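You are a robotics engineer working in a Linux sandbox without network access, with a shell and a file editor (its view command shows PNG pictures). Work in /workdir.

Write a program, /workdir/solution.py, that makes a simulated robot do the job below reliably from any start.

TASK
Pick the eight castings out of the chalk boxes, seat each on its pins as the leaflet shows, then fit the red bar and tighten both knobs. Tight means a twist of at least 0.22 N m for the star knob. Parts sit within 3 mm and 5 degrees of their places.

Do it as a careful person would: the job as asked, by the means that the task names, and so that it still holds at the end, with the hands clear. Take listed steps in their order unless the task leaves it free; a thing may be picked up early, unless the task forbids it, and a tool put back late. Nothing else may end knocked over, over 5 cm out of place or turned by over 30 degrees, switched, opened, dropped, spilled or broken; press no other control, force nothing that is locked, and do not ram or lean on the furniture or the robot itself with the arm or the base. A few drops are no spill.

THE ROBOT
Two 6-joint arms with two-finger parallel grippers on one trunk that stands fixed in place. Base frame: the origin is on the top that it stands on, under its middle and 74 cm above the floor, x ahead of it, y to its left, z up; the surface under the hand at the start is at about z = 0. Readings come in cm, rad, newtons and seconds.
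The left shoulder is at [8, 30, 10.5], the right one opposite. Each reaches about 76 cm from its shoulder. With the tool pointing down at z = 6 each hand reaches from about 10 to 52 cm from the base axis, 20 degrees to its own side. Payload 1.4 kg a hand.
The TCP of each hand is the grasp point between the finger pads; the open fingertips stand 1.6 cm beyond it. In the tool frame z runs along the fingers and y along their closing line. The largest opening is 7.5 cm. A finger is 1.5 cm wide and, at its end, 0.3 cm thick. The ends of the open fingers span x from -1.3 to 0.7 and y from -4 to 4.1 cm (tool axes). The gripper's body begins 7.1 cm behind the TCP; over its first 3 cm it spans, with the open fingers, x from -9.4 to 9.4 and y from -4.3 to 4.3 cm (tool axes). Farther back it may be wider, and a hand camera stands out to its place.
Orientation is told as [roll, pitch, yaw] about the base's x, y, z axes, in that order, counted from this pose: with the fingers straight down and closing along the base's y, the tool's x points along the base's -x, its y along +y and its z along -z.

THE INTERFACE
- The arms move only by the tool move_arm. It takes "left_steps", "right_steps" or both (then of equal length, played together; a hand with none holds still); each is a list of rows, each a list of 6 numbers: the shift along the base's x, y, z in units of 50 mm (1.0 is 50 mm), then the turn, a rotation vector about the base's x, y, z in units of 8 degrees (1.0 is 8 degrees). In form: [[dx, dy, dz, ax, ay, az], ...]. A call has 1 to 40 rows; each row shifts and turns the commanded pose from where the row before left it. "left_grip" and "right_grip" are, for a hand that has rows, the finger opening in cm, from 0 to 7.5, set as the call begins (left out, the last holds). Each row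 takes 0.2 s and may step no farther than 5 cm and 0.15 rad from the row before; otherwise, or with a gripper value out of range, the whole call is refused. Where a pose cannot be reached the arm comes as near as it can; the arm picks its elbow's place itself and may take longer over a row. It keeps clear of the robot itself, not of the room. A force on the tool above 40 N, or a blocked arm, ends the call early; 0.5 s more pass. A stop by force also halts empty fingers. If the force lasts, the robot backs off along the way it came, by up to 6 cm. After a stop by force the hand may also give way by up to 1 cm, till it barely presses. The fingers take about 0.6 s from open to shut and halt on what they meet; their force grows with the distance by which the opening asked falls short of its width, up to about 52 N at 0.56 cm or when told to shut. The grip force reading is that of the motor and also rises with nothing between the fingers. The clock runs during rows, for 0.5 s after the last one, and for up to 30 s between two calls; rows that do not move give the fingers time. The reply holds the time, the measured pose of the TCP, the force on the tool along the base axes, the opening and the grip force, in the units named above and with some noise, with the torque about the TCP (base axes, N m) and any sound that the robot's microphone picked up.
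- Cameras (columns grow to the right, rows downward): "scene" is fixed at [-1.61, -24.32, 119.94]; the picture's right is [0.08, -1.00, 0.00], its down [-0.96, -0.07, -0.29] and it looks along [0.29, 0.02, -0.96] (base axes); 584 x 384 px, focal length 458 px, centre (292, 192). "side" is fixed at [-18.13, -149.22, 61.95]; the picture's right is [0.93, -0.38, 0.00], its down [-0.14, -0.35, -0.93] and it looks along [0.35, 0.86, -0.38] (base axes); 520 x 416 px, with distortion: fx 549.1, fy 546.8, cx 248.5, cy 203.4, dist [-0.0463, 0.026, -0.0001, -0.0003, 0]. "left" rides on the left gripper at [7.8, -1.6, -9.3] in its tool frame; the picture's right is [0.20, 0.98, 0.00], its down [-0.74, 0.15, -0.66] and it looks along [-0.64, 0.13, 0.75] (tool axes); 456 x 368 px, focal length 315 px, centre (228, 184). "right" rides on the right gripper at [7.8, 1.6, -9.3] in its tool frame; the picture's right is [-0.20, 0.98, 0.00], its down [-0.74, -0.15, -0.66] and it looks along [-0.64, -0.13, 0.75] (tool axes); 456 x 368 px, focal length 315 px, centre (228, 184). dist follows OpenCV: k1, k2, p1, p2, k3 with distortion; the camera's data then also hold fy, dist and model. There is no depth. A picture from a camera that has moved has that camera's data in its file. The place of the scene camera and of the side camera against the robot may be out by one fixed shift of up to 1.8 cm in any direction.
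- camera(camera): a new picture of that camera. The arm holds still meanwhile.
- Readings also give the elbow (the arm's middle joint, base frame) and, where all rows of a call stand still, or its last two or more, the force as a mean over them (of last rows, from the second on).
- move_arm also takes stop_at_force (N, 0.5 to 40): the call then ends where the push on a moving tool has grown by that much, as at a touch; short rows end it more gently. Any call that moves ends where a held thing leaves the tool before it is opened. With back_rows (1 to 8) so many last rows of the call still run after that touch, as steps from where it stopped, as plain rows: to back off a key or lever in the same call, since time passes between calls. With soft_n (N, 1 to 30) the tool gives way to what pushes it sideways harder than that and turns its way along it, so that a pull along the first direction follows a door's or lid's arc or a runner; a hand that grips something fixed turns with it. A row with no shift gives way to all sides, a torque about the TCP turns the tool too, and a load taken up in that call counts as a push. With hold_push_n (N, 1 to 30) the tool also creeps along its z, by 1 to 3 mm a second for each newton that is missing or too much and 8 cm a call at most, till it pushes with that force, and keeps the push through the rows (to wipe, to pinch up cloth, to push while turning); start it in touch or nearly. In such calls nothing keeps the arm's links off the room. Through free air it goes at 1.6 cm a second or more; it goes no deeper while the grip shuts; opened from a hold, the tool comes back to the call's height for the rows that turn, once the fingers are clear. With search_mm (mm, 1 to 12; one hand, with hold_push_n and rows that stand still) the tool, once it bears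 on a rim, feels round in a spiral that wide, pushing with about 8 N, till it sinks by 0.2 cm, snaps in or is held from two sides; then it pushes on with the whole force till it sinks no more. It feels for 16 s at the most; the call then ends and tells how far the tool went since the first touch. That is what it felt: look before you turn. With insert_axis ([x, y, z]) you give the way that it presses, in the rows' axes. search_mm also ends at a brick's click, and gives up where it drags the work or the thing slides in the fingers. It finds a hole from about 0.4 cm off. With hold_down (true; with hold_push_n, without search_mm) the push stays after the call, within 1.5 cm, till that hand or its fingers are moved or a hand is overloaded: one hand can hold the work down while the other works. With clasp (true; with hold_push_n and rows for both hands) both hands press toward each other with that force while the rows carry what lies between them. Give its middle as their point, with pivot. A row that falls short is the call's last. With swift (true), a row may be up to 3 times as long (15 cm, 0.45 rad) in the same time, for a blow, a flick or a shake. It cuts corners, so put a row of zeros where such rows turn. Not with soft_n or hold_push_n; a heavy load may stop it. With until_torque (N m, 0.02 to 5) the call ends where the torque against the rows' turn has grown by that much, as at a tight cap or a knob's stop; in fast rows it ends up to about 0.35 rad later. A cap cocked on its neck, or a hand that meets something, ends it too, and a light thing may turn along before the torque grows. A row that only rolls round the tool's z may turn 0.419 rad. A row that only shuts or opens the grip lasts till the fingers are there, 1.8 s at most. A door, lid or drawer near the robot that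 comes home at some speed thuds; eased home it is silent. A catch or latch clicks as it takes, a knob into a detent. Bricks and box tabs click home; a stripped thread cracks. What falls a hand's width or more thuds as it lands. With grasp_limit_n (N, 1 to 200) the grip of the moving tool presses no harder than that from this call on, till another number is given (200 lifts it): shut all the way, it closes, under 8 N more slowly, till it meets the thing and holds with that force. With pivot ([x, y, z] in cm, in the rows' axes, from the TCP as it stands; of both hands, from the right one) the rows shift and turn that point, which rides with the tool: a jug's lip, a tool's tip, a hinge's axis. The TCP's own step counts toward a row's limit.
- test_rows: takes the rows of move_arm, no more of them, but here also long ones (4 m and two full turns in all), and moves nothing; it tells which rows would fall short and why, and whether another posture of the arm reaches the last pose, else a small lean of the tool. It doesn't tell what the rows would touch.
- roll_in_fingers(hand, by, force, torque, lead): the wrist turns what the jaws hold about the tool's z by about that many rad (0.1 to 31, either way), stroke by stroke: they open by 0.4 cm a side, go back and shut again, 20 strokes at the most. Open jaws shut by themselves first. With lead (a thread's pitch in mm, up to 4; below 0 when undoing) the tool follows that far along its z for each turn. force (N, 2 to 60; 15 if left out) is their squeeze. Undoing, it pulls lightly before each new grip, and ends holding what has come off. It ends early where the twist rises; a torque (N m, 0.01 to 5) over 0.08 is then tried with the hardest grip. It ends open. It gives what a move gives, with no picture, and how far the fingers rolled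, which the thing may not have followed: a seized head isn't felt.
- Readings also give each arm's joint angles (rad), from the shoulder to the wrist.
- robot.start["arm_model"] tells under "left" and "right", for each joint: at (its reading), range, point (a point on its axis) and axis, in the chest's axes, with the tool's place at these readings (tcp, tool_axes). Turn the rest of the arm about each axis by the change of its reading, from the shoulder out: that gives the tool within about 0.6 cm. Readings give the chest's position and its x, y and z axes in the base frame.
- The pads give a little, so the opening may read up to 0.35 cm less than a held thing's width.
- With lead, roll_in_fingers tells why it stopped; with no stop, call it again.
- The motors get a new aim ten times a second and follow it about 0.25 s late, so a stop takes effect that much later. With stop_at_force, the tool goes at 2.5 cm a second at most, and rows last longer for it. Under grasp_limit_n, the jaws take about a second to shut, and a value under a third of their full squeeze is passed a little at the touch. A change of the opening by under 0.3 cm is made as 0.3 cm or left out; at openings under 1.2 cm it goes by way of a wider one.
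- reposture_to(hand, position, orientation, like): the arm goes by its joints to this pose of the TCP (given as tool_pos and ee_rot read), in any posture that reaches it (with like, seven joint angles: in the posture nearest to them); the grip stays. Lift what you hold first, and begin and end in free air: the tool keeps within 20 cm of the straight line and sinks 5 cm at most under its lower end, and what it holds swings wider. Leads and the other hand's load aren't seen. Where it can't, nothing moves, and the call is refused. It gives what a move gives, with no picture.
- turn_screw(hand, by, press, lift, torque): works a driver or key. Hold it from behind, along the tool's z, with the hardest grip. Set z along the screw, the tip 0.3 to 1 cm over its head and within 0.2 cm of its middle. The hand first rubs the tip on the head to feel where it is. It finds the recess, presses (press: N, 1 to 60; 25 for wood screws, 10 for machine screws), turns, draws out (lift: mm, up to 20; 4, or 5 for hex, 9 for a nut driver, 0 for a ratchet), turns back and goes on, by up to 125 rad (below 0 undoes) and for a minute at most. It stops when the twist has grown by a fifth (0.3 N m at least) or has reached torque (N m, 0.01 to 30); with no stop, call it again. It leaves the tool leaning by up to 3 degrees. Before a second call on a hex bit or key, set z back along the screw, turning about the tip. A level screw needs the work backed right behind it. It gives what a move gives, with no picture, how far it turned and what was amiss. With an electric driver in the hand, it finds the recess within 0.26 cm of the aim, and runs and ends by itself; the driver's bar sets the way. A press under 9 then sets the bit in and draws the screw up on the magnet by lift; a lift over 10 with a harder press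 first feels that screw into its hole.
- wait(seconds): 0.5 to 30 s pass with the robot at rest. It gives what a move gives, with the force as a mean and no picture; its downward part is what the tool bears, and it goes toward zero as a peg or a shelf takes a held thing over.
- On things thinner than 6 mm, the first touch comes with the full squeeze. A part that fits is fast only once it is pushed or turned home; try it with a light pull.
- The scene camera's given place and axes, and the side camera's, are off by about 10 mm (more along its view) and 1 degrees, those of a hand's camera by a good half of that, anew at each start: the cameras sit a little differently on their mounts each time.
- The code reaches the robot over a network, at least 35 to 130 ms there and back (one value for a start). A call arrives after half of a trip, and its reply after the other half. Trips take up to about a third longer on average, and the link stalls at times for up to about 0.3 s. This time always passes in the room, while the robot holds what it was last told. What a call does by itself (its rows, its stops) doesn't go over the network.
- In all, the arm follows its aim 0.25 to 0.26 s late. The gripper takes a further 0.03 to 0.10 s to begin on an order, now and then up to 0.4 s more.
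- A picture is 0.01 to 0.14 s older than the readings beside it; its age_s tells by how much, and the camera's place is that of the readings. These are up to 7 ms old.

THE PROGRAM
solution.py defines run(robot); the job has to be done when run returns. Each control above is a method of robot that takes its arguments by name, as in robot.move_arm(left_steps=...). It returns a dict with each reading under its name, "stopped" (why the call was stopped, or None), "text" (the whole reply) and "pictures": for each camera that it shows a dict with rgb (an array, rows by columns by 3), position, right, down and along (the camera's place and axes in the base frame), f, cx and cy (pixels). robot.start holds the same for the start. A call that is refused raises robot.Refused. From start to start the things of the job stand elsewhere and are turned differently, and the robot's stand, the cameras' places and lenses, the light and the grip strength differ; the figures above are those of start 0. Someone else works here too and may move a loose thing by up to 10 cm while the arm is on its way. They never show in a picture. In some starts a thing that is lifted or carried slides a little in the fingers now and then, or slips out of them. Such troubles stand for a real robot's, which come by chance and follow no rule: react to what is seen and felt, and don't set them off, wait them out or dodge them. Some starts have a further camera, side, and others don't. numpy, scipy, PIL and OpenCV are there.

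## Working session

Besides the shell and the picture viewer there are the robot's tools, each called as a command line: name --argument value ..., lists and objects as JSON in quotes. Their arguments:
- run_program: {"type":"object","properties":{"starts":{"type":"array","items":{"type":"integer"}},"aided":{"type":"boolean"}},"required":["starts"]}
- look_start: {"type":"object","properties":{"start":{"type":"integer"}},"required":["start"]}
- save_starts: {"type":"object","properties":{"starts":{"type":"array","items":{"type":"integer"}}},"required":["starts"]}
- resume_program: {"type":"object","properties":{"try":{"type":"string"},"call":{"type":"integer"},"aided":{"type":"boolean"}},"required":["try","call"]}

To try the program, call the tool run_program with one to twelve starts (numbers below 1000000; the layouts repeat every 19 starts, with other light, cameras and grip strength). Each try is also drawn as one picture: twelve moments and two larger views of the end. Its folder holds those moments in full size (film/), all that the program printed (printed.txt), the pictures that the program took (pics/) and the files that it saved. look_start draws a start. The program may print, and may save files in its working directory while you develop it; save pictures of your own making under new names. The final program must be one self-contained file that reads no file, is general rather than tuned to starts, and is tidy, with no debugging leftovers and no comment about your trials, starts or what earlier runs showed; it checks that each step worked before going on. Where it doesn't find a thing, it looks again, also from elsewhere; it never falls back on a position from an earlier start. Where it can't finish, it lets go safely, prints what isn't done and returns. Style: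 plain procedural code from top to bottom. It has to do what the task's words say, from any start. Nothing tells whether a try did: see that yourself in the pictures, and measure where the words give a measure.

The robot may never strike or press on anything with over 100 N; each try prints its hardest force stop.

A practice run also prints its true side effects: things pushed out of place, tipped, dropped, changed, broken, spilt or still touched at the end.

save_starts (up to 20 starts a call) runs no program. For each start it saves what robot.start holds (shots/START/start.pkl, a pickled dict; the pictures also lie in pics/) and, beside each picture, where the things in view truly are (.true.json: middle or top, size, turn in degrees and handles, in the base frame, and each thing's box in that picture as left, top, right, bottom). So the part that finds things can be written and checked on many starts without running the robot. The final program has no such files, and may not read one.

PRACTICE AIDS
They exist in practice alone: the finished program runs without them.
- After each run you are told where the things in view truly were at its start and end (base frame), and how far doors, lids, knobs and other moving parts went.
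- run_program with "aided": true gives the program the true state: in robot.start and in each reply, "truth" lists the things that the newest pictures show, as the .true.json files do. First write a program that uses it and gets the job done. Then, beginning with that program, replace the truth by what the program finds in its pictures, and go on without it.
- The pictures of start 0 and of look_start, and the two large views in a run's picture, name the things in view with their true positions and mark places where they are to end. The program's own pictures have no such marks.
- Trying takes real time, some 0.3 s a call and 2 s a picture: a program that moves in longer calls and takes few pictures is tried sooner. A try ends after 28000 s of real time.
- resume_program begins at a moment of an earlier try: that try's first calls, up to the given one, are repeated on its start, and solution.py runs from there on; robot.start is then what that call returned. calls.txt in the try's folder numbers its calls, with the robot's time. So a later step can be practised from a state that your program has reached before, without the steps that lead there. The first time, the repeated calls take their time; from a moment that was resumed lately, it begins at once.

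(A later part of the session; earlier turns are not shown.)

```bash
cd /workdir; cat src/75_fallen.py src/80_handle.py
```

```text
# ---------------------------------------------------------------- finding a thing that has fallen

def evidence(job, pic, name, target):
    """Adds three maps to a hand's picture: edges, brass, and votes for this thing's colour.

    A vote is 1 where the colour shows, -1 where it doesn't, and 0 where something else may hide it.
    """
    seen, model = see_jig(job, aim_camera(job, pic)), job["models"][name]
    jig = jig_of(job["belief"])
    pic["pose"] = jig @ inv(seen) @ pic["pose"]
    if job["leaflet"] is not None:
        hide(pic, shift(-0.7, 0, -1.5), leaflet_face(job["leaflet"], 1.0))
    plate = cover(pic, dict(corners=at_height(grid_of((1, 2), (1, 2)) * PLATE_HALF, 0.0)[None]), jig)
    shade, mauve, blue = (cv2.blur(pic[channel], (3, 3)) - np.median(np.r_[0, pic[channel][pic["hidden"] + off == 0]])
                          for channel, off in (("shade", 0), ("mauve", plate), ("blue", plate)))
    inner, neutral = cv2.erode(plate, np.ones((11, 11))), 2.6 - abs(blue - 0.02) / 0.045
    grey = np.minimum(mauve / 0.012 + 3 * inner, neutral)
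    black = np.minimum((4 * mauve - shade) / 0.5, neutral + 0.7)
    brass = (blue < -0.3) & (mauve - blue / 2 > 0.12) & (mauve < 0.08)
    edges = np.tanh(np.hypot(*np.gradient(pic["shade"])) / 0.06)
    # Unlike the castings and their shadows, a knob shows as a broad, plain patch, even on top of them.
    plain = (neutral > 0.3) & (mauve + inner > 0.022) & (shade < np.where(edges < 0.5, 0.1, -0.4))
    broad = cv2.morphologyEx(np.uint8(plain), cv2.MORPH_OPEN, cv2.getStructuringElement(cv2.MORPH_ELLIPSE, (21, 21)))
    level = {"casting": np.where(pic["colour"].max(2) > 248, 1.0, grey), "bar": mauve / 0.17,
             "knob": np.maximum(black, 2 * (brass | broad))}[model["kind"]]
    votes, known = cv2.morphologyEx(np.tanh(2 * level - 2), cv2.MORPH_OPEN, None), np.zeros(level.shape, np.uint8)
    if model["kind"] != "bar":
        known = cover(pic, job["jig"], jig) | cover(pic, job["body"], np.eye(4))
        for other in job["places"].keys() - {name}:
            on_top = broad & (model["kind"] == "knob" != job["models"][other]["kind"])
            known |= cover(pic, job["models"][other], job["places"][other]) > on_top
        unknown = cv2.erode((votes > known + pic["hidden"]).astype(np.uint8), None)
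        _, blobs, stats, _ = cv2.connectedComponentsWithStats(unknown)
        areas = stats[:, cv2.CC_STAT_AREA] * (norm(pic["pose"][:3, 3] - target) / pic["f"]) ** 2
        known |= unknown & (areas > 3 * np.ptp(model["hull"], axis=0)[:2].prod())[blobs]
    maps = dict(votes=np.where(cv2.dilate(known, np.ones((5, 5))), np.minimum(votes, 0) * (known == 0), votes),
                brass=brass, edges=edges)
    return dict(pic, **{key: np.pad((image * (1 - pic["hidden"]))[1:-1, 1:-1], 1).astype(np.float32)
                        for key, image in maps.items()})


def agreement(job, model, pics, T):
    """How many pixels speak for a thing at this pose; fewer if it floats over the table or sinks into it."""
    low = apply(T, model["hull"])[:, 2].min()
    total = -300 * (low if beside_jig(job, T) else min(low - PLATE_TOP, 0)) ** 2
    for pic in pics:
        mask = cover(pic, model, T)
        total += pic["votes"][mask > 0].sum() + 2 * pic["edges"][mask > cv2.erode(mask, None)].sum()
        if model["kind"] == "knob":
            insert = cover(pic, dict(corners=model["corners"][-1:] * [1, 1, 0.3]), T) > pic["hidden"]
            total += (3 * pic["brass"][insert] - 0.5 * ((pic["pose"] - T)[:3, 3] @ T[:3, 2] < 0)).sum()
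    return total


def stir(model, step, twirl=(0, 0, 0)):
    """The change of pose that moves a thing's points by about these six lengths, after a turn about its middle."""
    middle, radii = shift(z=model["hull"][:, 2].max() / 2), np.sqrt(model["spread"].sum() - model["spread"])
    return middle @ twist(step / np.r_[radii, 1, 1, 1]) @ turn(*twirl) @ inv(middle)


def climb(model, score, poses, sizes, width):
    """Improves each pose by random steps of these sizes, width of them at a time."""
    dice = np.random.default_rng(0)
    for size in sizes:
        steps = size * dice.normal(size=(width, 6)) * (dice.random((width, 6)) < 0.6)
        tried = poses[:, None] @ np.array([np.eye(4)] + [stir(model, step) for step in steps])
        poses = tried[np.arange(len(poses)), np.reshape(score(tried.reshape(-1, 4, 4)), (len(poses), -1)).argmax(1)]
    return poses


def best_of(score, poses, count):
    """So many poses that differ from each other, best first."""
    kept = []
    for T in poses[np.argsort(score(poses))[::-1]]:
        if len(kept) < count and all(norm((T - U)[:3] * [2, 2, 3, 1]) > 1.5 for U in kept):
            kept.append(T)
    return np.array(kept)


def rough_poses(model, pics, target):
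    """Poses in any attitude at which a thing lies within what all pictures show of its colour."""
    half, cell = 12.0 + norm(model["hull"], axis=1).max(), 0.3
    corner, shape = np.r_[target[:2] - half, -0.6], np.array([2 * half / cell, 2 * half / cell, 40], int)
    voxels = corner + cell * np.moveaxis(np.indices(shape), 0, -1)
    volume = np.mean([sample(cv2.blur(pic["votes"], (7, 7)), project(pic, np.eye(4), voxels)) for pic in pics], 0)
    volume = np.pad(volume[1:-1, 1:-1, 1:-1], 1, constant_values=-1)
    dice = np.random.default_rng(0)
    points = dice.choice(model["relief"], 80)

    def score(poses):
        cells = np.clip(np.rint((apply_each(poses, points) - corner) / cell).astype(int), 0, shape - 1)
        return volume[cells[..., 0], cells[..., 1], cells[..., 2]].mean(1)

    weights = np.maximum(volume.ravel(), 0.0).astype(float) ** 4 + 1e-9
    poses = np.tile(np.eye(4), (30000, 1, 1))
    poses[:, :3, :3] = Rotation.from_quat(dice.normal(size=(len(poses), 4))).as_matrix()
    poses[:, :3, 3] = (dice.choice(voxels.reshape(-1, 3), len(poses), p=weights / weights.sum())
                       - np.einsum("nij,nj->ni", poses[:, :3, :3], dice.choice(points, len(poses))))
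    return best_of(score, climb(model, score, best_of(score, poses, 200), np.geomspace(1.0, 0.15, 20), 30), 30)


def locate(job, model, pics, target):
    """The likeliest pose of a thing near this point, however it lies."""
    def score(poses):
        return [agreement(job, model, pics, T) for T in poses]

    def polished(T):
        result = minimize(lambda step: -score([T @ stir(model, step)])[0], np.zeros(6), method="Nelder-Mead",
                          options=dict(initial_simplex=0.35 * np.eye(7, 6) - 0.05, maxfev=250, xatol=0.02, fatol=5))
        return T @ stir(model, result.x)

    twirls = np.array([stir(model, np.zeros(6), k * np.pi / 5 * axis) for k in range(10) for axis in np.eye(3)[:2]])
    poses = rough_poses(model, pics, target)
    for _ in range(2):
        poses = best_of(score, (poses[:, None] @ twirls).reshape(-1, 4, 4), 16)
        poses = best_of(score, climb(model, score, poses, [0.5, 0.4, 0.3, 0.3, 0.2, 0.2], 15), 5)
        poses = best_of(score, np.array([polished(T) for T in poses]), 3)
    return poses[0]


def borne_out(job, model, pics, T):
    """Whether a thing at this pose rests on something, and the pictures show its colour there and not around it."""
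    if T[0, 3] > WALL_X or clearance(job["close map"], T[None], model["relief"])[0] > 0.7:
        return False
    inside, around = [np.zeros(1)], [np.zeros(1)]
    for pic in pics:
        mask = cover(pic, model, T)
        inside.append(pic["votes"][mask > 0])
        around.append(pic["votes"][cv2.dilate(mask, np.ones((13, 13))) > cv2.dilate(mask, np.ones((5, 5)))])
    inside, around = np.concatenate(inside), np.concatenate(around).clip(0)
    return inside.mean() - 4 * around.mean() > max(0.18, 0.35 * abs(inside).mean())


def views_round(job, side, target, far):
    """The cost of seeing a place from four sides with this hand, and those of the poses that differ."""
    toward = np.arctan2(target[1] - BASE[side][1], target[0] - BASE[side][0])
    views = [view_from(job, side, target, toward + yaw * DEG, np.arange(32 if far else 24, 42, 3), 20.0)
             for yaw in (-90, -30, 30, 90)]
    poses = [pose for cost, pose in views if np.isfinite(cost)]
    return (sum(min(cost, 100) for cost, _ in views),
            [T for k, T in enumerate(poses) if all(norm(T - U) > 1.5 for U in poses[:k])])


# ---------------------------------------------------------------- taking, carrying and setting down

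def pick(job, arm, name, grip, spare):
    """Takes a thing that has just been seen on the table and lifts it, aiming by sight on the way down."""
    model = job["models"][name]
    on_thing, width = model["grips"][grip], model["widths"][grip]
    if model["kind"] == "knob" or spare < SPARE:
        set_fingers(job, arm, min(OPEN, width + spare))
    else:
        open_hand(job, arm)
    draw_maps(job)
    over = room_above(job, job["places"][name] @ on_thing, arm["gap"], model["hull"][:, 2].max() + 0.5)
    if not travel(job, arm, backed(job["places"][name] @ on_thing, over + 2.0)):
        return False
    for search in (1.5, 0.6):
        pic = look(job, arm)
        fit = match_near(pic, model, job["places"][name], search, 6 * DEG, ON_TABLE)
        if not convincing(fit, 0.65):
            slide(job, arm, backed(pic["tool"], 2.0), 2.0)
            return False
        note_sighting(job, pic, name, fit)
        if search > 1:
            steer(job, arm, backed(job["places"][name] @ on_thing, over), width, 0.25)
    if arm["gap"] > width + spare + 0.3:
        set_fingers(job, arm, width + spare)
    if take(job, arm, name, on_thing, width, over):
        slide(job, arm, backed(tool_of(job, arm), 4.0), 1.0)
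    return arm["thing"] is not None


def steer(job, arm, goal, width, tolerance):
    """Brings the fingertips, this far apart, to where the goal puts them. False if they stay far off."""
    tips = np.array([(0, way * width / 2, TIP) for way in (-1, 1)])
    if slide(job, arm, goal, 0.8):
        settle(job, arm, goal, tips, tolerance, 2)
    return miss_of(job, arm, goal, tips) < 0.7


def take(job, arm, name, on_thing, width, over):
    """Goes down from this far over a thing and shuts the fingers on it. The arm notes its pose in the tool's frame."""
    if not steer(job, arm, job["places"][name] @ on_thing, width, 0.18):
        slide(job, arm, backed(tool_of(job, arm), over + 1.0), 0.8)
        return False
    held, opening = inv(tool_of(job, arm)) @ job["places"][name], arm["gap"]
    if job["models"][name]["kind"] == "knob":
        # Jaws that snap shut on the edge of a round thing shoot it away.
        set_fingers(job, arm, 0.0, GENTLE)
    set_fingers(job, arm, 0.0)
    if abs(arm["gap"] - width) > 0.8:
        let_go(job, arm, opening)
        return False
    arm["thing"], arm["held"] = job["models"][name], shift(y=inv(on_thing)[1, 3] - held[1, 3]) @ held
    forget(job, name)
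    draw_maps(job)
    return True


def let_go(job, arm, opening):
    """Opens the fingers and draws them straight back. A thing that they held is taken to stay where it is."""
    tool = tool_of(job, arm)
    if arm["thing"]:
        job["places"][arm["thing"]["name"]], arm["thing"] = thing_of(job, arm), None
    set_fingers(job, arm, min(OPEN, opening))
    slide(job, arm, backed(tool, 4.2), 0.8)


def check_hold(job, arm, pic):
    """Notes how the thing sits in the fingers, as this picture shows it. False if it isn't seen there."""
    model, held = arm["thing"], arm["held"]
    fit = match_near(pic, model, pic["tool"] @ held, 0.5, 8 * DEG, IN_HAND)
    if fit["match"] < 0.8:
        tilts = (9, 3) if model["kind"] == "bar" else (30, 6)
        slid = [pic["tool"] @ shift(z=z) @ turn(y=tilt * DEG) @ held for z, tilt in grid_of((0.6, 0.6), tilts)]
        shifts = at_height(grid_of((1.5, 0.15), (1.5, 0.15)), 0.0)
        tried = [best_shift(pic, model["channel"], edges_of(model, pic, pose)[::2], pose, shifts) for pose in slid]
        other = match_near(pic, model, max(tried, key=lambda entry: entry[1])[0], 0.25, 4 * DEG, IN_HAND)
        fit = other if other["match"] > max(fit["match"] + 0.1, 0.8) else fit
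    if fit["match"] < 0.6:
        return False
    seen = inv(pic["tool"]) @ fit["pose"]
    arm["held"] = seen @ shift((inv(seen) @ held)[0, 3]) if model["kind"] == "bar" else seen
    return True


def set_down(job, arm, pose):
    """Lowers the held thing till it meets the table in this pose, and lets go."""
    if any(arm["thing"] and travel(job, arm, backed(pose @ inv(arm["held"]), 3.5)) for _ in range(3)):
        if arm["thing"] and arm["held"][2, 2] < -0.6:
            check_hold(job, arm, look(job, arm))
        for rise in (1.4, 0.0):
            if arm["thing"]:
                z = -0.3 if arm["thing"]["kind"] == "knob" and tilt_of(pose) < 5 * DEG else 0.1
                slide(job, arm, backed(shift(z=z) @ pose @ inv(arm["held"]), rise), 0.5, touching=not rise)
    let_go(job, arm, arm["gap"] + SPARE)


# ---------------------------------------------------------------- fitting things to the jig

def see_nest(job, arm, pic):
    """The jig's pose in the picture of a hand that holds a thing. By a stud, the fitted bar shows it best."""
    jig = see_jig(job, pic)
    if arm["thing"]["kind"] == "knob":
        bar, pic = job["models"]["red bar"], dict(pic, hidden=pic["hidden"].copy())
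        hide(pic, pic["tool"] @ arm["held"], grid_of((2.2, 4.4), (2.2, 4.4), (1.5, 3.0)) + [0, 0, 1.5])
        fit = match_near(pic, bar, jig @ bar["nest"], 0.4, 0, np.array([0.01, 0.01, 0.01, 0.3, 0.3, 0.15]))
        if fit["match"] > 0.7 and fit["good"].sum() > 30:
            jig = learn(job, aim_camera(job, pic), lambda belief: jig_of(belief) @ bar["nest"], fit) @ inv(bar["nest"])
    return jig


def line_up(job, arm, target, tries):
    """Brings the held thing to this pose on the jig, by sight. Returns where that is for the arm, or None."""
    for attempt in range(tries + 1):
        pic = look(job, arm)
        if not arm["thing"] or not check_hold(job, arm, pic):
            return None
        marks, tolerance = arm["thing"]["marks"], 0.17 if arm["thing"]["kind"] == "casting" else 0.13
        goal = see_nest(job, arm, pic) @ target
        misses = apply(thing_of(job, arm), marks) - apply(goal, marks)
        aside = norm(misses[:, :2], axis=1).max()
        if attempt == tries or (aside < tolerance and abs(misses[:, 2]).max() < 0.3):
            return goal if aside < 0.6 else None
        if slide(job, arm, goal @ inv(arm["held"]), 0.6):
            settle(job, arm, goal @ inv(arm["held"]), apply(arm["held"], marks), tolerance, 2)


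def view_bar_end(job, arm):
    """Brings the free hand to where it looks across the held bar's nearer end. Returns that hand, or None."""
    helper, jig = other_arm(job, arm), jig_of(job["belief"])
    target = apply(jig, (0, np.sign(BASE[helper["side"]][1]) * BAR_HALF[0], STUD_TOP))
    draw_maps(job, standing=arm)
    cost, pose = view_from(job, helper["side"], target, yaw_of(jig), (22, 26, 30, 36, 42), 25.0)
    open_hand(job, helper)
    arrived = np.isfinite(cost) and swing_to(job, helper, joints_for(job, helper["side"], pose))
    draw_maps(job)
    return helper if arrived else None


def check_bar_end(job, arm, helper):
    """Notes how the bar sits lengthwise in the fingers, which only the other hand's camera can see."""
    pic = look(job, arm)
    check_hold(job, arm, pic)
    expected = inv(see_jig(job, pic)) @ thing_of(job, arm)
    pic = look(job, helper)
    jig = see_jig(job, pic)
    rows, columns = np.indices(pic["hidden"].shape)
    along = on_plane(pic, inv(jig) @ pic["pose"], np.dstack([columns, rows]), expected[2, 3])[0][..., 1]
    pic["hidden"] = np.maximum(pic["hidden"], along * np.sign(BASE[helper["side"]][1]) < 7).astype(np.float32)
    fit = match_near(pic, arm["thing"], jig @ expected, 1.5, 0, np.array([0.02, 0.01, 0.02, 0.6, 0.3, 0.15]))
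    if fit["match"] > 0.6:
        arm["held"] = arm["held"] @ shift((inv(jig @ expected) @ fit["pose"])[0, 3])


def lower(job, arm, above, depth):
    """Lowers the held thing from this pose in stages, feeling round where it comes to rest. True if it went down."""
    spiral = [shift(*0.45 * np.sin(a / 4) * np.array([np.cos(a), np.sin(a)])) for a in np.linspace(0, 4 * np.pi, 33)]
    for share in (0.4, 0.7, 1.0):
        goal = shift(z=-share * depth) @ above @ inv(arm["held"])
        slide(job, arm, goal, 0.35, touching=True)
        if arm["thing"] and tool_of(job, arm)[2, 3] > goal[2, 3] + 0.5:
            drive(job, arm, joints_for(job, arm["side"], spiral @ goal), touching=True)
        if not arm["thing"] or tool_of(job, arm)[2, 3] > goal[2, 3] + 0.5:
            return False
    return True


def seat(job, arm, turned):
    """Gets the held thing onto its pins or studs; a knob till its thread has taken. The hand keeps its hold."""
    model, helper = arm["thing"], None
    nest, hover = model["nest"] @ turn(z=turned), model["entry"] + HOVER
    if not travel(job, arm, jig_of(job["belief"]) @ shift(z=hover + 1.0 + model["weight"]) @ nest @ inv(arm["held"])):
        return False
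    if model["kind"] == "bar" and line_up(job, arm, shift(z=hover + 0.3) @ nest, 2) is not None:
        helper = view_bar_end(job, arm)
    for nudge in NUDGES:
        if helper and arm["thing"]:
            check_bar_end(job, arm, helper)
        above = line_up(job, arm, shift(*nudge, hover) @ nest, 4)
        if above is None:
            return False
        if start_thread(job, arm, above) if model["kind"] == "knob" else lower(job, arm, above, hover):
            return True
        if arm["thing"]:
            slide(job, arm, above @ inv(arm["held"]), 0.6)
    return False


def check_off(job, arm, name):
    """Counts a thing as done if the hand's camera sees it in its nest, from where it is or from farther off."""
    model = job["models"][name]
    if norm((job["places"][name] - jig_of(job["belief"]) @ model["nest"])[:2, 3]) > 1.5:
        return False
    for distance in (None, 22, 30):
        nest = jig_of(job["belief"]) @ model["nest"]
        if distance:
            draw_maps(job)
            cost, pose = view_from(job, arm["side"], nest[:3, 3], 0.0, distance + np.arange(0, 12, 3), 1.0)
            if not np.isfinite(cost) or not travel(job, arm, pose):
                continue
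        open_hand(job, arm)
        pic = look(job, arm)
        fit_nest = see_jig(job, pic) @ model["nest"]
        fit = match_near(pic, model, fit_nest, 0.25, np.pi / 6 * (model["kind"] == "knob"), ON_TABLE)
        misses = apply(inv(fit_nest) @ fit["pose"], model["marks"]) - model["marks"]
        if convincing(fit) and (abs(misses) < IN_NEST[model["kind"]]).all():
            claim(job, name, nest)
            job["done"].add(name)
            return True
    return False
```

```bash
cd /workdir; cat src/82_right.py src/85_knob.py src/90_run.py
```

```text
# ---------------------------------------------------------------- setting a fallen thing upright

def all_round_grips(model):
    """The tool's poses on a thing from every side, across it or by its faces, with their widths and costs.

    Grips with the fingertips alone, far from the thing's middle, or by its thin edge are dear.
    """
    lines = [(flat(x, y, yaw, z), width) for x, y, z, yaw, width in model["lines"]]
    lines += [(shift(*xy.mean(0)) @ turn(x=way * np.pi / 2), np.nan) for xy, *_ in model["prisms"] for way in (-1, 1)]
    angles, shorts = np.reshape(np.meshgrid(np.arange(24) * 15 * DEG, [-0.3, 0.3, 1.0, TIP]), (2, -1))
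    ways = hinge(1, angles) @ DOWN @ np.array([shift(z=-short) for short in shorts])
    depths, backs = np.array(FINGER_SECTIONS)[::-1, :2].T
    grips = []
    for line, width in lines:
        x, y, z = np.moveaxis(apply_each(inv(line @ ways), model["relief"][::5]), -1, 0)
        between = (z < TIP) & (x < 0.7) & (x > np.interp(z, depths, backs))
        low, high = np.where(between, y, 9).min(1), np.where(between, y, -9).max(1)
        misfit = np.nan_to_num(abs(high - low - width))
        for k in np.flatnonzero(((z > -5.5) | (abs(x) > 11)).all(1) & (high > low) & (misfit < 0.4)):
            pose = line @ ways[k] @ shift(y=(low[k] + high[k]) / 2)
            lever = norm(apply(pose, (0, 0, 0.8)) - model["middle"])
            thin = np.isnan(width) and high[k] - low[k] < 1.7
            grips.append((pose, high[k] - low[k], 1.5 * (shorts[k] == TIP) + 0.5 * lever + 2.5 * thin + 3 * misfit[k]))
    return map(np.array, zip(*grips))


def release_poses(job, model, lying):
    """Ways to stand a thing on the table, with costs.

    From the cheap ones it tips onto its foot. Dearer ones bring it nearer to upright. The last keeps
    it as it lies, which is the safest way to get it out from among the jig's pins.
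    """
    middle, foot, ways = model["middle"], model["hull"][model["hull"][:, 2] < 0.2], spokes(24)
    reaches = (foot - middle)[:, :2] @ ways.T
    poses, costs = [np.eye(4)], [0.0]
    for way, reach in zip(ways, reaches.max(0)):
        for tilt in np.array([12, 25, 36, 46, 58, 68, 80, 92, 102]) * DEG:
            falls_flat = (middle[2] * np.sin(tilt) * ways @ way < 0.72 * np.cos(tilt) * reaches.max(0)).all()
            if falls_flat or tilt < tilt_of(lying) - 50 * DEG:
                poses.append(turn(-tilt * way[1], tilt * way[0]))
                costs.append(3 * tilt if falls_flat else 3 + 6 * tilt + 3 * reach)
    poses = np.array(poses + [lying])
    poses[:, :3, 3] -= apply_each(poses, middle[None])[:, 0]
    poses[:, 2, 3] -= apply_each(poses, model["hull"])[..., 2].min(1)
    return poses, np.array(costs + [30.0 if beside_jig(job, lying) else 4.0])


def plan_righting(job, side, name, tried):
    """How to take a fallen thing and where to let go of it, or None. The jaws may come askew and square it up."""
    model, lying = job["models"][name], job["places"][name]
    draw_maps(job, name)
    grips, widths, take = all_round_grips(model)
    skews = np.array([shift(z=0.8) @ turn(x, 0, z) @ shift(z=-0.8) for x, z in SKEWS])
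    picks = np.argwhere((lying @ grips[:, None] @ skews)[..., 2, 2] < -0.6)
    grips, widths, take, skews = grips[picks[:, 0]], widths[picks[:, 0]], take[picks[:, 0]], skews[picks[:, 1]]
    poses, askew = lying @ grips @ skews, picks[:, 1] > 0
    take += sum(reach_costs(job, side, poses, above) for above in (backed(poses, 4.0), shift(z=5.0) @ poses)) / 2
    take += room_costs(job, poses, widths + 1.2 + 0.5 * askew, 6) + 4 * (1 + poses[:, 2, 2]) + 5 * askew
    take += sum(4 * np.exp(-norm(grips - grip, axis=(1, 2)) ** 2) for grip in tried)
    stands, costs = release_poses(job, model, lying)
    pairs = []
    for k in np.argsort(take)[:600]:
        points, tools = hand_points(widths[k] + 1.6), stands @ grips[k]
        low = (apply_each(tools, points)[..., 2] - 0.8 * (points[:, 2] < -4.5)).min(1)
        total = np.where((low > 0.2) & (tools[:, 2, 2] < -0.25), take[k] + costs + 3 * (1 + tools[:, 2, 2]), np.inf)
        pairs += [(total[j], k, j) for j in np.argsort(total)[:2] if np.isfinite(total[j])]
    spots, best = free_spots(job, model), (np.inf, None)
    way = 0.03 * norm((spots - lying)[:, :2, 3], axis=1) + 0.1 * abs(norm(spots[:, :2, 3] - BASE[side], axis=1) - 36)
    for cost, k, j in sorted(pairs)[:80] * bool(len(spots)):
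        tools = spots @ stands[j] @ grips[k]
        costs = cost + way + reach_costs(job, side, tools, backed(tools, 4.0))
        near = np.argsort(costs)[:60]
        costs = costs[near] + room_costs(job, tools[near], np.full(len(near), widths[k] + 2.5))
        if costs.min() < best[0]:
            best = costs.min(), dict(side=side, grip=grips[k], skew=skews[k], width=widths[k], cost=costs.min(),
                                     stand=spots[near[costs.argmin()]] @ stands[j])
    return best[1]


def set_upright(job, name, plan):
    """Takes a thing as it lies, stands it on the table as planned, and lets it tip onto its foot."""
    model, lying, arm = job["models"][name], job["places"][name], job["arms"][plan["side"]]
    on_thing = plan["grip"] @ plan["skew"]
    open_hand(job, arm)
    draw_maps(job)
    over = room_above(job, lying @ on_thing, OPEN, apply(lying, model["hull"])[:, 2].max() + 0.5)
    if not travel(job, arm, backed(lying @ on_thing, over + 0.5)):
        return
    pic = evidence(job, look(job, arm), name, lying[:3, 3])
    lying = max((shift(*xy) @ lying for xy in grid_of((1.05, 0.15), (1.05, 0.15))),
                key=lambda T: agreement(job, model, [pic], T) - 30 * norm(T - lying))
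    job["places"][name] = tool_of(job, arm) @ arm["mount"] @ inv(pic["pose"]) @ lying
    set_fingers(job, arm, min(OPEN, plan["width"] + 1.6))
    slide(job, arm, backed(job["places"][name] @ on_thing, over), 0.8)
    if take(job, arm, name, on_thing, plan["width"], over):
        slide(job, arm, shift(z=5.0) @ tool_of(job, arm), 0.8)
        arm["held"] = plan["skew"] @ arm["held"]
        set_down(job, arm, plan["stand"])


def move_into_the_open(job, name, tried):
    """Takes a thing by the best grip not tried yet, from any side, and stands it on a free spot. False if none fits."""
    note_bare_table(job, scene_picture(job))
    plans = [plan for plan in (plan_righting(job, side, name, tried) for side in SIDES) if plan]
    if plans:
        plan = min(plans, key=lambda plan: plan["cost"])
        tried.append(plan["grip"])
        set_upright(job, name, plan)
    return bool(plans)


def recover(job, name, last, reach):
    """Looks for a thing in any attitude within reach of where it last was, and rights it.

    True once it lies upright on the table, or in its nest. One that seems to stand just where a
    close look has missed it may be propped on something, so it is moved as well.
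    """
    model, tried = job["models"][name], []
    targets = [last[:2, 3] + offset for offset in ([(0, 0)] + list(reach * spokes(6)) * (reach > 0))]
    for _ in range(14):
        target = np.r_[targets[0], 2.5]
        job["places"][name] = job["places"].get(name, last)
        draw_maps(job)
        views = {side: views_round(job, side, target, model["kind"] == "bar") for side in SIDES}
        side = min(SIDES, key=lambda side: views[side][0])
        arm = job["arms"][side]
        open_hand(job, arm)
        pics = [look(job, arm) for pose in views[side][1] if travel(job, arm, pose)]
        pics = [evidence(job, pic, name, target) for pic in pics]
        T = locate(job, model, pics, target) if len(pics) > 1 else None
        if T is None or not borne_out(job, model, pics, T):
            targets = targets[1:]
            if not targets:
                break
            continue
        job["places"][name], targets[0] = T, T[:2, 3]
        puzzling = not reach and not tried and norm((T - last)[:2, 3]) < 3.0
        if tilt_of(T) < 15 * DEG and beside_jig(job, T) and abs(T[2, 3]) < 1.0 and not puzzling:
            claim(job, name, levelled(T, 0.0))
            return True
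        if tilt_of(T) < 10 * DEG and model["kind"] != "knob" and check_off(job, arm, name):
            return True
        if norm((T[:3, 3] - target)[:2]) < 5.0:
            if not move_into_the_open(job, name, tried):
                break
            targets[0] = job["places"][name][:2, 3]
    return False


# ---------------------------------------------------------------- turning the knobs

def screw_poses(job, arm, foot, angles, pitch=0.0):
    """The tool's poses when it is turned clockwise by these angles about a knob whose foot is at this point."""
    poses = shift(*foot) @ hinge(2, yaw_of(thing_of(job, arm)) - angles)
    poses[:, 2, 3] -= pitch * angles / (2 * np.pi)
    return poses @ inv(arm["held"])


def turning_room(job, arm, foot, way):
    """How far the hand can turn about the knob: clockwise for way 1, else the other way."""
    angles = np.arange(0, 200, 5) * DEG
    free = leeway(job, arm["side"], screw_poses(job, arm, foot, way * angles)) > 0.04
    free[:free[:8].argmax() + 1] = True
    return angles[np.argmin(np.r_[free[1:], False])]


def stroke(job, arm, foot, angle, pace, pitch=0.0, **options):
    """Turns the hand clockwise about the knob, by pace a row."""
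    poses = screw_poses(job, arm, foot, np.linspace(0, angle, int(abs(angle) / pace) + 2)[1:], pitch)
    return drive(job, arm, joints_for(job, arm["side"], poses), touching=True, **options)


def start_thread(job, arm, above):
    """Presses the held knob lightly on its stud and turns it. True if a light pull then doesn't lift it."""
    pressed = shift(z=-HOVER - LEAD_IN - 0.25) @ above
    slide(job, arm, pressed @ inv(arm["held"]), 0.3, touching=True)
    angle = turning_room(job, arm, pressed[:3, 3], 1)
    stroke(job, arm, pressed[:3, 3], angle, 5 * DEG)
    tool = tool_of(job, arm)
    slide(job, arm, shift(z=0.9) @ tool, 0.4, touching=True)
    if arm["thing"] and tool_of(job, arm)[2, 3] < tool[2, 3] + 0.4:
        slide(job, arm, tool, 0.4, touching=True)
        return arm["thing"] is not None
    if arm["thing"] and slide(job, arm, shift(z=1.3) @ tool, 0.4):
        stroke(job, arm, thing_of(job, arm)[:3, 3], -angle, 7.5 * DEG)
    return False


def draw_tight(job, arm, foot):
    """Turns on in small steps. True once the knob resists with the twist asked for."""
    for pose in screw_poses(job, arm, foot, np.arange(1, 17) * 1.5 * DEG):
        if arm["twist"] <= TIGHT:
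            drive(job, arm, joints_for(job, arm["side"], pose[None]), touching=True)
    return arm["twist"] > TIGHT


def wind_back(job, arm, model, foot):
    """Opens the fingers, turns the hand back by whole lobes, and shuts them. True if they hold the knob."""
    set_fingers(job, arm, KNOB_OPENING)
    if not arm["in_step"]:
        get_in_step(job, arm)
    for lean in np.array([0, 8, 16]) * DEG:
        arm["held"] = inv(model["grips"][np.isclose(model["leans"], lean)][0])
        if turning_room(job, arm, foot, 1) + turning_room(job, arm, foot, -1) > 140 * DEG:
            break
    stroke(job, arm, foot, -(turning_room(job, arm, foot, -1) // (60 * DEG)) * 60 * DEG, 7.5 * DEG)
    settle(job, arm, screw_poses(job, arm, foot, np.zeros(1))[0], np.zeros((1, 3)), 0.3, 1)
    set_fingers(job, arm, 0.0)
    return 3.0 < arm["gap"] < 4.1


def reach_for_knob(job, arm, model, rise):
    """Brings the open hand down, by sight, round a knob that stands this far up its stud. Returns the knob's foot."""
    on_stud, grips = model["nest"] @ shift(z=rise), model["grips"][model["leans"] == 0]
    grip = grips[leeway(job, arm["side"], jig_of(job["belief"]) @ on_stud @ grips).argmax()]
    draw_maps(job)
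    set_fingers(job, arm, KNOB_OPENING)
    if not travel(job, arm, backed(jig_of(job["belief"]) @ on_stud @ grip, 4.0)):
        return None
    knob = see_jig(job, look(job, arm)) @ on_stud
    slide(job, arm, backed(knob @ grip, 2.5), 0.8)
    return knob[:3, 3] if steer(job, arm, knob @ grip, KNOB_OPENING, 0.2) else None


def tighten(job, arm):
    """Turns the started knob down stroke by stroke, slowly toward the end of its thread, till it is tight.

    After a missed hold the hand comes down on the knob anew, then the other hand does. A knob that
    neither finds on its stud has fallen.
    """
    model, foot = arm["thing"], thing_of(job, arm)[:3, 3]
    job["places"][model["name"]], arm["thing"] = thing_of(job, arm), None
    turns_left, felt = (model["entry"] - LEAD_IN) / PITCH, False
    for attempt, arm in enumerate((arm, arm, other_arm(job, arm), arm)):
        if attempt:
            foot = reach_for_knob(job, arm, model, max(turns_left, 0) * PITCH)
        while foot is not None and turns_left > -3 and wind_back(job, arm, model, foot):
            angle, before, felt = turning_room(job, arm, foot, 1), arm["q"][5], felt or attempt > 0
            if angle < 30 * DEG:
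                break
            whole = stroke(job, arm, foot, angle, (7.5 if turns_left > 1.5 else 3.0) * DEG, PITCH, until_torque=0.3)
            turns = (angle if whole else max(before - arm["q"][5], 0.3)) / (2 * np.pi)
            turns_left, foot = turns_left - turns, foot - [0, 0, PITCH * turns]
            if (arm["twist"] > 0.25 or not whole) and draw_tight(job, arm, foot):
                let_go(job, arm, KNOB_OPENING)
                if not check_off(job, arm, model["name"]):
                    job["stuck"].add(model["name"])
                return
        let_go(job, arm, KNOB_OPENING)
        if turns_left <= -3:
            break
    job["stuck" if felt or turns_left <= -3 else "fallen"].add(model["name"])


# ---------------------------------------------------------------- the job

def new_job(robot):
    models = [*map(casting_model, NESTS), bar_model(), knob_model("left knob", 1), knob_model("right knob", -1)]
    return {"robot": robot, "arms": {side: new_arm(robot.start, side) for side in SIDES},
            "models": {model["name"]: model for model in models},
            "outlines": jig_map(), "jig": jig_model(), "body": body_model(), "belief": np.zeros(len(DOUBT)),
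            "doubt": np.diag(DOUBT ** 2), "scene fix": np.eye(4), "jig seen": False, "leaflet": None,
            "places": {}, "sure": set(), "done": set(), "fallen": set(), "stuck": set(), "dead ends": [],
            "bare": np.zeros(MAP[1], bool)}


def get_bearings(job):
    """Parks the arms, finds the jig and the leaflet, calibrates both arms, and surveys the table."""
    draw_maps(job)
    for arm in job["arms"].values():
        drive(job, arm, joint_path(arm["q"], TUCKED + [arm["q"][0], 0, 0, 0, 0, 0], 0.0, 5.0), rest=0)
    for posture in (AWAY, ASIDE, AWAY):
        for arm in job["arms"].values():
            park(job, arm, posture)
        pic = scene_picture(job)
        score, rough = spot_rectangle(pic, "blue", PLATE_HALF, PLATE_TOP)
        if score >= 0.2:
            break
    else:
        return False
    job["belief"][JIG_AT] = *rough[:2, 3], yaw_of(rough), PLATE_TOP
    job["jig seen"], job["leaflet"] = True, spot_leaflet(pic, rough)
    draw_maps(job)
    for side in sorted(SIDES, key=lambda side: -norm(rough[:2, 3] - BASE[side])):
        views = JIG_VIEWS if norm(rough[:2, 3] - BASE[side]) < 48 else JIG_VIEWS[:3]
        if not calibrate(job, job["arms"][side], views) and not calibrate(job, job["arms"][side], JIG_VIEWS[::-1]):
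            return False
    job["scene fix"] = shift(*(jig_of(job["belief"]) - rough)[:2, 3])
    pic["pose"] = job["scene fix"] @ pic["given"]
    job["leaflet"] = spot_leaflet(pic, jig_of(job["belief"]))
    survey(job, pic)
    return True


def install(job, name, last_round):
    """Gets one thing into its place on the jig, starting over from a new look after each mishap.

    A thing that is too hemmed in for its usual grips waits till the last round, and is then taken by any grip.
    """
    model, tried = job["models"][name], []
    for _ in range(12):
        if name in job["fallen"]:
            recover(job, name, job["places"][name], 18.0)
            job["fallen"].discard(name)
        if name in job["done"] | job["stuck"] or not find(job, name):
            return
        plan = plan_move(job, name) or plan_move(job, name, LEAST_SPARE)
        if plan is None:
            if last_round and move_into_the_open(job, name, tried):
                continue
            return
        arm, origin = job["arms"][plan["side"]], levelled(job["places"][name], 0.0)
        arm["barred"] = False
        if not pick(job, arm, name, plan["grip"], plan["spare"]):
            note_setback(job, name, plan)
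        elif plan["spot"] is not None:
            set_down(job, arm, plan["spot"])
        elif not seat(job, arm, plan["turn"]):
            if arm["thing"]:
                note_setback(job, name, plan)
                set_down(job, arm, origin)
        elif model["kind"] == "knob":
            tighten(job, arm)
        else:
            let_go(job, arm, arm["gap"] + (1.1 if model["kind"] == "casting" else SPARE))
            if not check_off(job, arm, name):
                job["fallen"].add(name)
        if arm["gap"] < 0.5:
            let_go(job, arm, 0.0)


def load_jig(job):
    """The leaflet's steps in their order. A thing that fails is tried again after the others."""
    for step in (list(NESTS), ["red bar"], ["left knob", "right knob"]):
        for last_round in (False, True):
            for name in step:
                install(job, name, last_round)
        if not job["done"].issuperset(step):
            return


def clear_away(job):
    """Lays down whatever a hand still holds, and parks the arms."""
    draw_maps(job)
    for arm in job["arms"].values():
        if arm["thing"]:
            spots = free_spots(job, arm["thing"])
            spots = spots[leeway(job, arm["side"], spots @ inv(arm["held"])) > 0]
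            here = thing_of(job, arm)
            set_down(job, arm, min(spots, key=lambda spot: norm(spot - here), default=levelled(here, 0.0)))
        park(job, arm, ASIDE)


def run(robot):
    job = new_job(robot)
    try:
        if get_bearings(job):
            load_jig(job)
    except (robot.Refused, cv2.error, ValueError) as error:
        print("Stopped:", error)
    clear_away(job)
    left = [name for name in job["models"] if name not in job["done"]]
    print("Not done: " + ", ".join(left) if left else "Done: castings seated, bar fitted, both knobs tight.")
```

```bash
cd /workdir; grep -av " match \| jig n" runs/026_start280/log.txt | awk '$1>=188' | grep -av "  drive \|look #" | cut -c1-230 | head -70; echo ----; grep -av " match \| jig n" runs/026_start280/log.txt | awk '$1<120' | grep -av "  drive \|look #\|recognise\|=> False" | cut -c1-230 | head -50; cat x6.py; ls runs/026_start280 runs/026_start280/pics | head -30
```

```text
 188 1351.5   recognise   far caliper bracket [ 11.83 -33.57   1.5 ] 12
 188 1351.5   => True
 188 1351.5 => True
 188 1351.5 plan far caliper bracket <12.16 -32.92 -0.00 yaw 55.1 tilt 0.0> None 
 188 1351.5 plan far caliper bracket <12.16 -32.92 -0.00 yaw 55.1 tilt 0.0> None 
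 189 1351.5 scene #70
 189 1351.5 plan_righting  left far caliper bracket 
 189 1351.5 plan_righting  right far caliper bracket 
 190 1361.7 drive l 23 err [-0.07  0.04  0.07] dq [ 0.19  0.49 -0.67  0.65 -0.02 -0.01] F [1.5, 1.7, 1.3] Mz 0.05 gap 7.46
 190 1361.7 END real 421 cpu 90
----
   3  836.3 drive l 5 err [-0.78 -0.59 -0.06] dq [ 0.55 -1.33  1.43  0.56  0.14 -1.62] F [1.3, 2.7, 1.5] Mz -0.02 gap 7.46
   4  837.7 drive r 3 err [0.1  0.05 0.22] dq [ 0.13 -0.32 -0.16 -0.   -0.01 -0.72] F [-1.0, 2.6, -2.2] Mz 0.04 gap 7.48
   5  841.7 drive l 14 err [-1.07  0.17 -0.3 ] dq [ 0.95  2.46 -3.08  0.66 -0.48  0.03] F [3.3, -2.7, -1.8] Mz -0.03 gap 7.46
   6  842.5 reposture_to
   8  847.2 drive r 14 err [-0.17  1.05  0.04] dq [-1.42 -0.58  0.73  0.56  0.33  0.06] F [3.6, 2.2, -1.8] Mz -0.02 gap 7.48
   9  848.0 reposture_to
  11  848.8 scene #1
  13  862.8 drive l 31 err [-0.34  0.11 -0.41] dq [-0.34  0.01  0.71 -0.05  0.19  0.13] F [0.6, -0.8, 0.2] Mz -0.01 gap 7.46
  15  866.9 drive l 14 err [-0.14 -0.14  0.03] dq [-0.3  -0.32  0.49 -0.51  0.22  0.54] F [-5.9, 4.4, -1.6] Mz 0.07 gap 7.46
  17  870.9 drive l 14 err [ 0.28 -0.09 -0.65] dq [ 0.33  0.79  0.08 -0.41 -0.19  0.14] F [2.1, -6.2, 3.3] Mz -0.07 gap 7.46
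  18  870.9 calibrated True [ 32.79 -24.62   0.01   1.21] [ 0.84  0.04  0.87 -0.87 -1.16 -1.17 -0.07  0.05 -0.24  0.01  0.01] [-0.   -0.   -0.   -0.35 -0.05 -0.28]
  19  887.0 drive l 22 err [ 0.4  -0.01  0.16] dq [-0.54  0.62 -0.99  0.6   0.06  1.59] F [1.4, 1.8, 1.8] Mz 0.03 gap 7.46
  20  893.2 drive r 25 err [ 0.01 -0.1  -0.31] dq [-0.37  0.46  0.36 -0.25  0.28  0.42] F [3.6, -0.2, 1.8] Mz -0.03 gap 7.48
  22  897.5 drive r 15 err [-0.12 -0.08 -0.16] dq [-0.08  0.19  0.21  0.12  0.11  0.46] F [3.1, 1.1, 1.5] Mz 0.03 gap 7.48
  24  904.0 drive r 26 err [ 0.08 -0.01 -0.01] dq [ 0.27  0.31 -0.23  0.12 -0.51 -0.03] F [-4.4, 0.3, -1.8] Mz -0.02 gap 7.48
  26  908.5 drive r 16 err [ 0.06  0.17 -0.15] dq [ 0.18  0.4  -0.11 -0.14  0.15  0.1 ] F [-3.2, -1.8, -1.8] Mz 0.04 gap 7.48
  28  911.8 drive r 10 err [ 0.09 -0.12 -0.19] dq [ 0.15  0.23  0.29 -0.47 -0.56 -0.1 ] F [2.4, 0.6, 2.4] Mz -0.03 gap 7.48
  29  911.8 calibrated True [ 30.49 -25.53  -0.03   1.22] [-2.97 -0.71  1.59  2.16  3.31 -0.79  0.22  0.02  0.31 -0.47  0.58] [-0.01  0.   -0.   -0.37 -0.2   0.88]
  29  911.8 survey {'red bar': '<48.00 -26.00 0.00 yaw 82.0 tilt 0.0>', 'far caliper bracket': '<11.06 -36.55 0.00 yaw 76.0 tilt 0.0>', 'left knob': '<40.20 -0.60 0.00 yaw 0.0 tilt 0.0>', 'right knob': '<26.00 -47.80 0.00 yaw 0.0 
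  29  911.8 CHECKPOINT install far caliper bracket False
  29  911.8 find  far caliper bracket
  29  911.8   plan far caliper bracket <11.06 -36.55 0.00 yaw 76.0 tilt 0.0> None 
  34  943.0   recover  far caliper bracket <11.06 -36.55 0.00 yaw 76.0 tilt 0.0> 0.00
  38  948.4     locate  far caliper bracket  [ 11.06 -36.55   2.5 ]
  38  948.4       pics 12 found False [  7.72 -35.41   3.61] 75 TRUE 
  38  948.4     => <8.27 -36.39 3.32 yaw -130.6 tilt 75.4>
  42  971.6   scene #14
  42  971.6   survey {'red bar': '<48.00 -26.00 0.00 yaw 82.0 tilt 0.0>', 'left knob': '<40.20 -0.60 0.00 yaw 0.0 tilt 0.0>', 'right knob': '<26.00 -47.80 0.00 yaw 0.0 tilt 0.0>'} leaflet [[ 57.24 -49.03] [ 56.74  -6.28]]
  45  980.7   scene #15
  45  980.7   survey {'red bar': '<48.00 -26.00 0.00 yaw 82.0 tilt 0.0>', 'right knob': '<26.20 -48.00 0.00 yaw 0.0 tilt 0.0>', 'left knob': '<40.40 -0.40 0.00 yaw 0.0 tilt 0.0>'} leaflet [[ 57.24 -49.03] [ 56.74  -6.28]]
  48  989.8   scene #16
  48  989.8   survey {'red bar': '<48.00 -26.00 0.00 yaw 82.0 tilt 0.0>', 'right knob': '<26.00 -48.00 0.00 yaw 0.0 tilt 0.0>', 'left knob': '<40.20 -0.60 0.00 yaw 0.0 tilt 0.0>'} leaflet [[ 57.24 -49.03] [ 56.74  -6.28]]
  68 1034.6   => True
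  68 1034.6 => True
  68 1034.6 plan far caliper bracket <10.73 -36.45 0.04 yaw 73.3 tilt 0.0> None 
  68 1034.6 plan far caliper bracket <10.73 -36.45 0.04 yaw 73.3 tilt 0.0> None 
  68 1034.6 CHECKPOINT install far caliper bracket True
  68 1034.6 find  far caliper bracket
  68 1034.6   plan far caliper bracket <10.73 -36.45 0.04 yaw 73.3 tilt 0.0> None 
  72 1039.6   recover  far caliper bracket <10.73 -36.45 0.04 yaw 73.3 tilt 0.0> 0.00
  76 1045.0     locate  far caliper bracket  [ 10.73 -36.45   2.5 ]
  76 1045.0       pics 28 found False [  9.31 -33.13   2.  ] 28 TRUE 
  76 1045.0     => <9.07 -32.79 0.91 yaw -68.3 tilt 28.5>
  80 1068.2   scene #30
  80 1068.2   survey {'red bar': '<48.00 -26.00 0.00 yaw 82.0 tilt 0.0>', 'left knob': '<40.20 -0.60 0.00 yaw 0.0 tilt 0.0>', 'right knob': '<26.00 -47.80 0.00 yaw 0.0 tilt 0.0>'} leaflet [[ 57.24 -49.03] [ 56.74  -6.28]]
  83 1077.2   scene #31
  83 1077.2   survey {'red bar': '<48.00 -26.00 0.00 yaw 82.0 tilt 0.0>', 'right knob': '<26.00 -47.80 0.00 yaw 0.0 tilt 0.0>', 'left knob': '<40.20 -0.60 0.00 yaw 0.0 tilt 0.0>'} leaflet [[ 57.24 -49.03] [ 56.74  -6.28]]
  86 1086.3   scene #32
  86 1086.3   survey {'red bar': '<48.00 -26.00 0.00 yaw 82.0 tilt 0.0>', 'left knob': '<40.20 -0.60 0.00 yaw 0.0 tilt 0.0>', 'right knob': '<26.00 -47.80 0.00 yaw 0.0 tilt 0.0>'} leaflet [[ 57.24 -49.03] [ 56.74  -6.28]]
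 106 1131.2   => True
def experiment(robot):
    robot.start=dict(robot.start,pictures={s:robot.camera(camera=s)['pictures'][s] for s in SIDES})
    global plan_move
    real=plan_move
    def planning(job,name,*a,**k):
        p=real(job,name,*a,**k)
        return None if norm(job['places'][name][:2,3]-BASE['right'])<12 else p
    plan_move=planning
    job=new_job(robot)
    for a in job['arms'].values(): a['in_step']=False
    get_bearings(job)
    for n in list(NESTS):
        if n!='far caliper bracket':
            claim(job,n,jig_of(job['belief'])@job['models'][n]['nest']); job['done'].add(n)
    for last in (False,True): install(job,'far caliper bracket',last)
    clear_away(job); print('done',sorted(job['done']))
runs/026_start280:
calls.txt
d
film
film.png
log.txt
pics
printed.txt
solution.py

runs/026_start280/pics:
414_left.json
414_left.png
415_right.json
415_right.png
424_scene.json
424_scene.png
427_left.json
427_left.png
429_left.json
429_left.png
431_left.json
431_left.png
434_right.json
434_right.png
437_right.json
437_right.png
439_right.json
439_right.png
441_right.json
```

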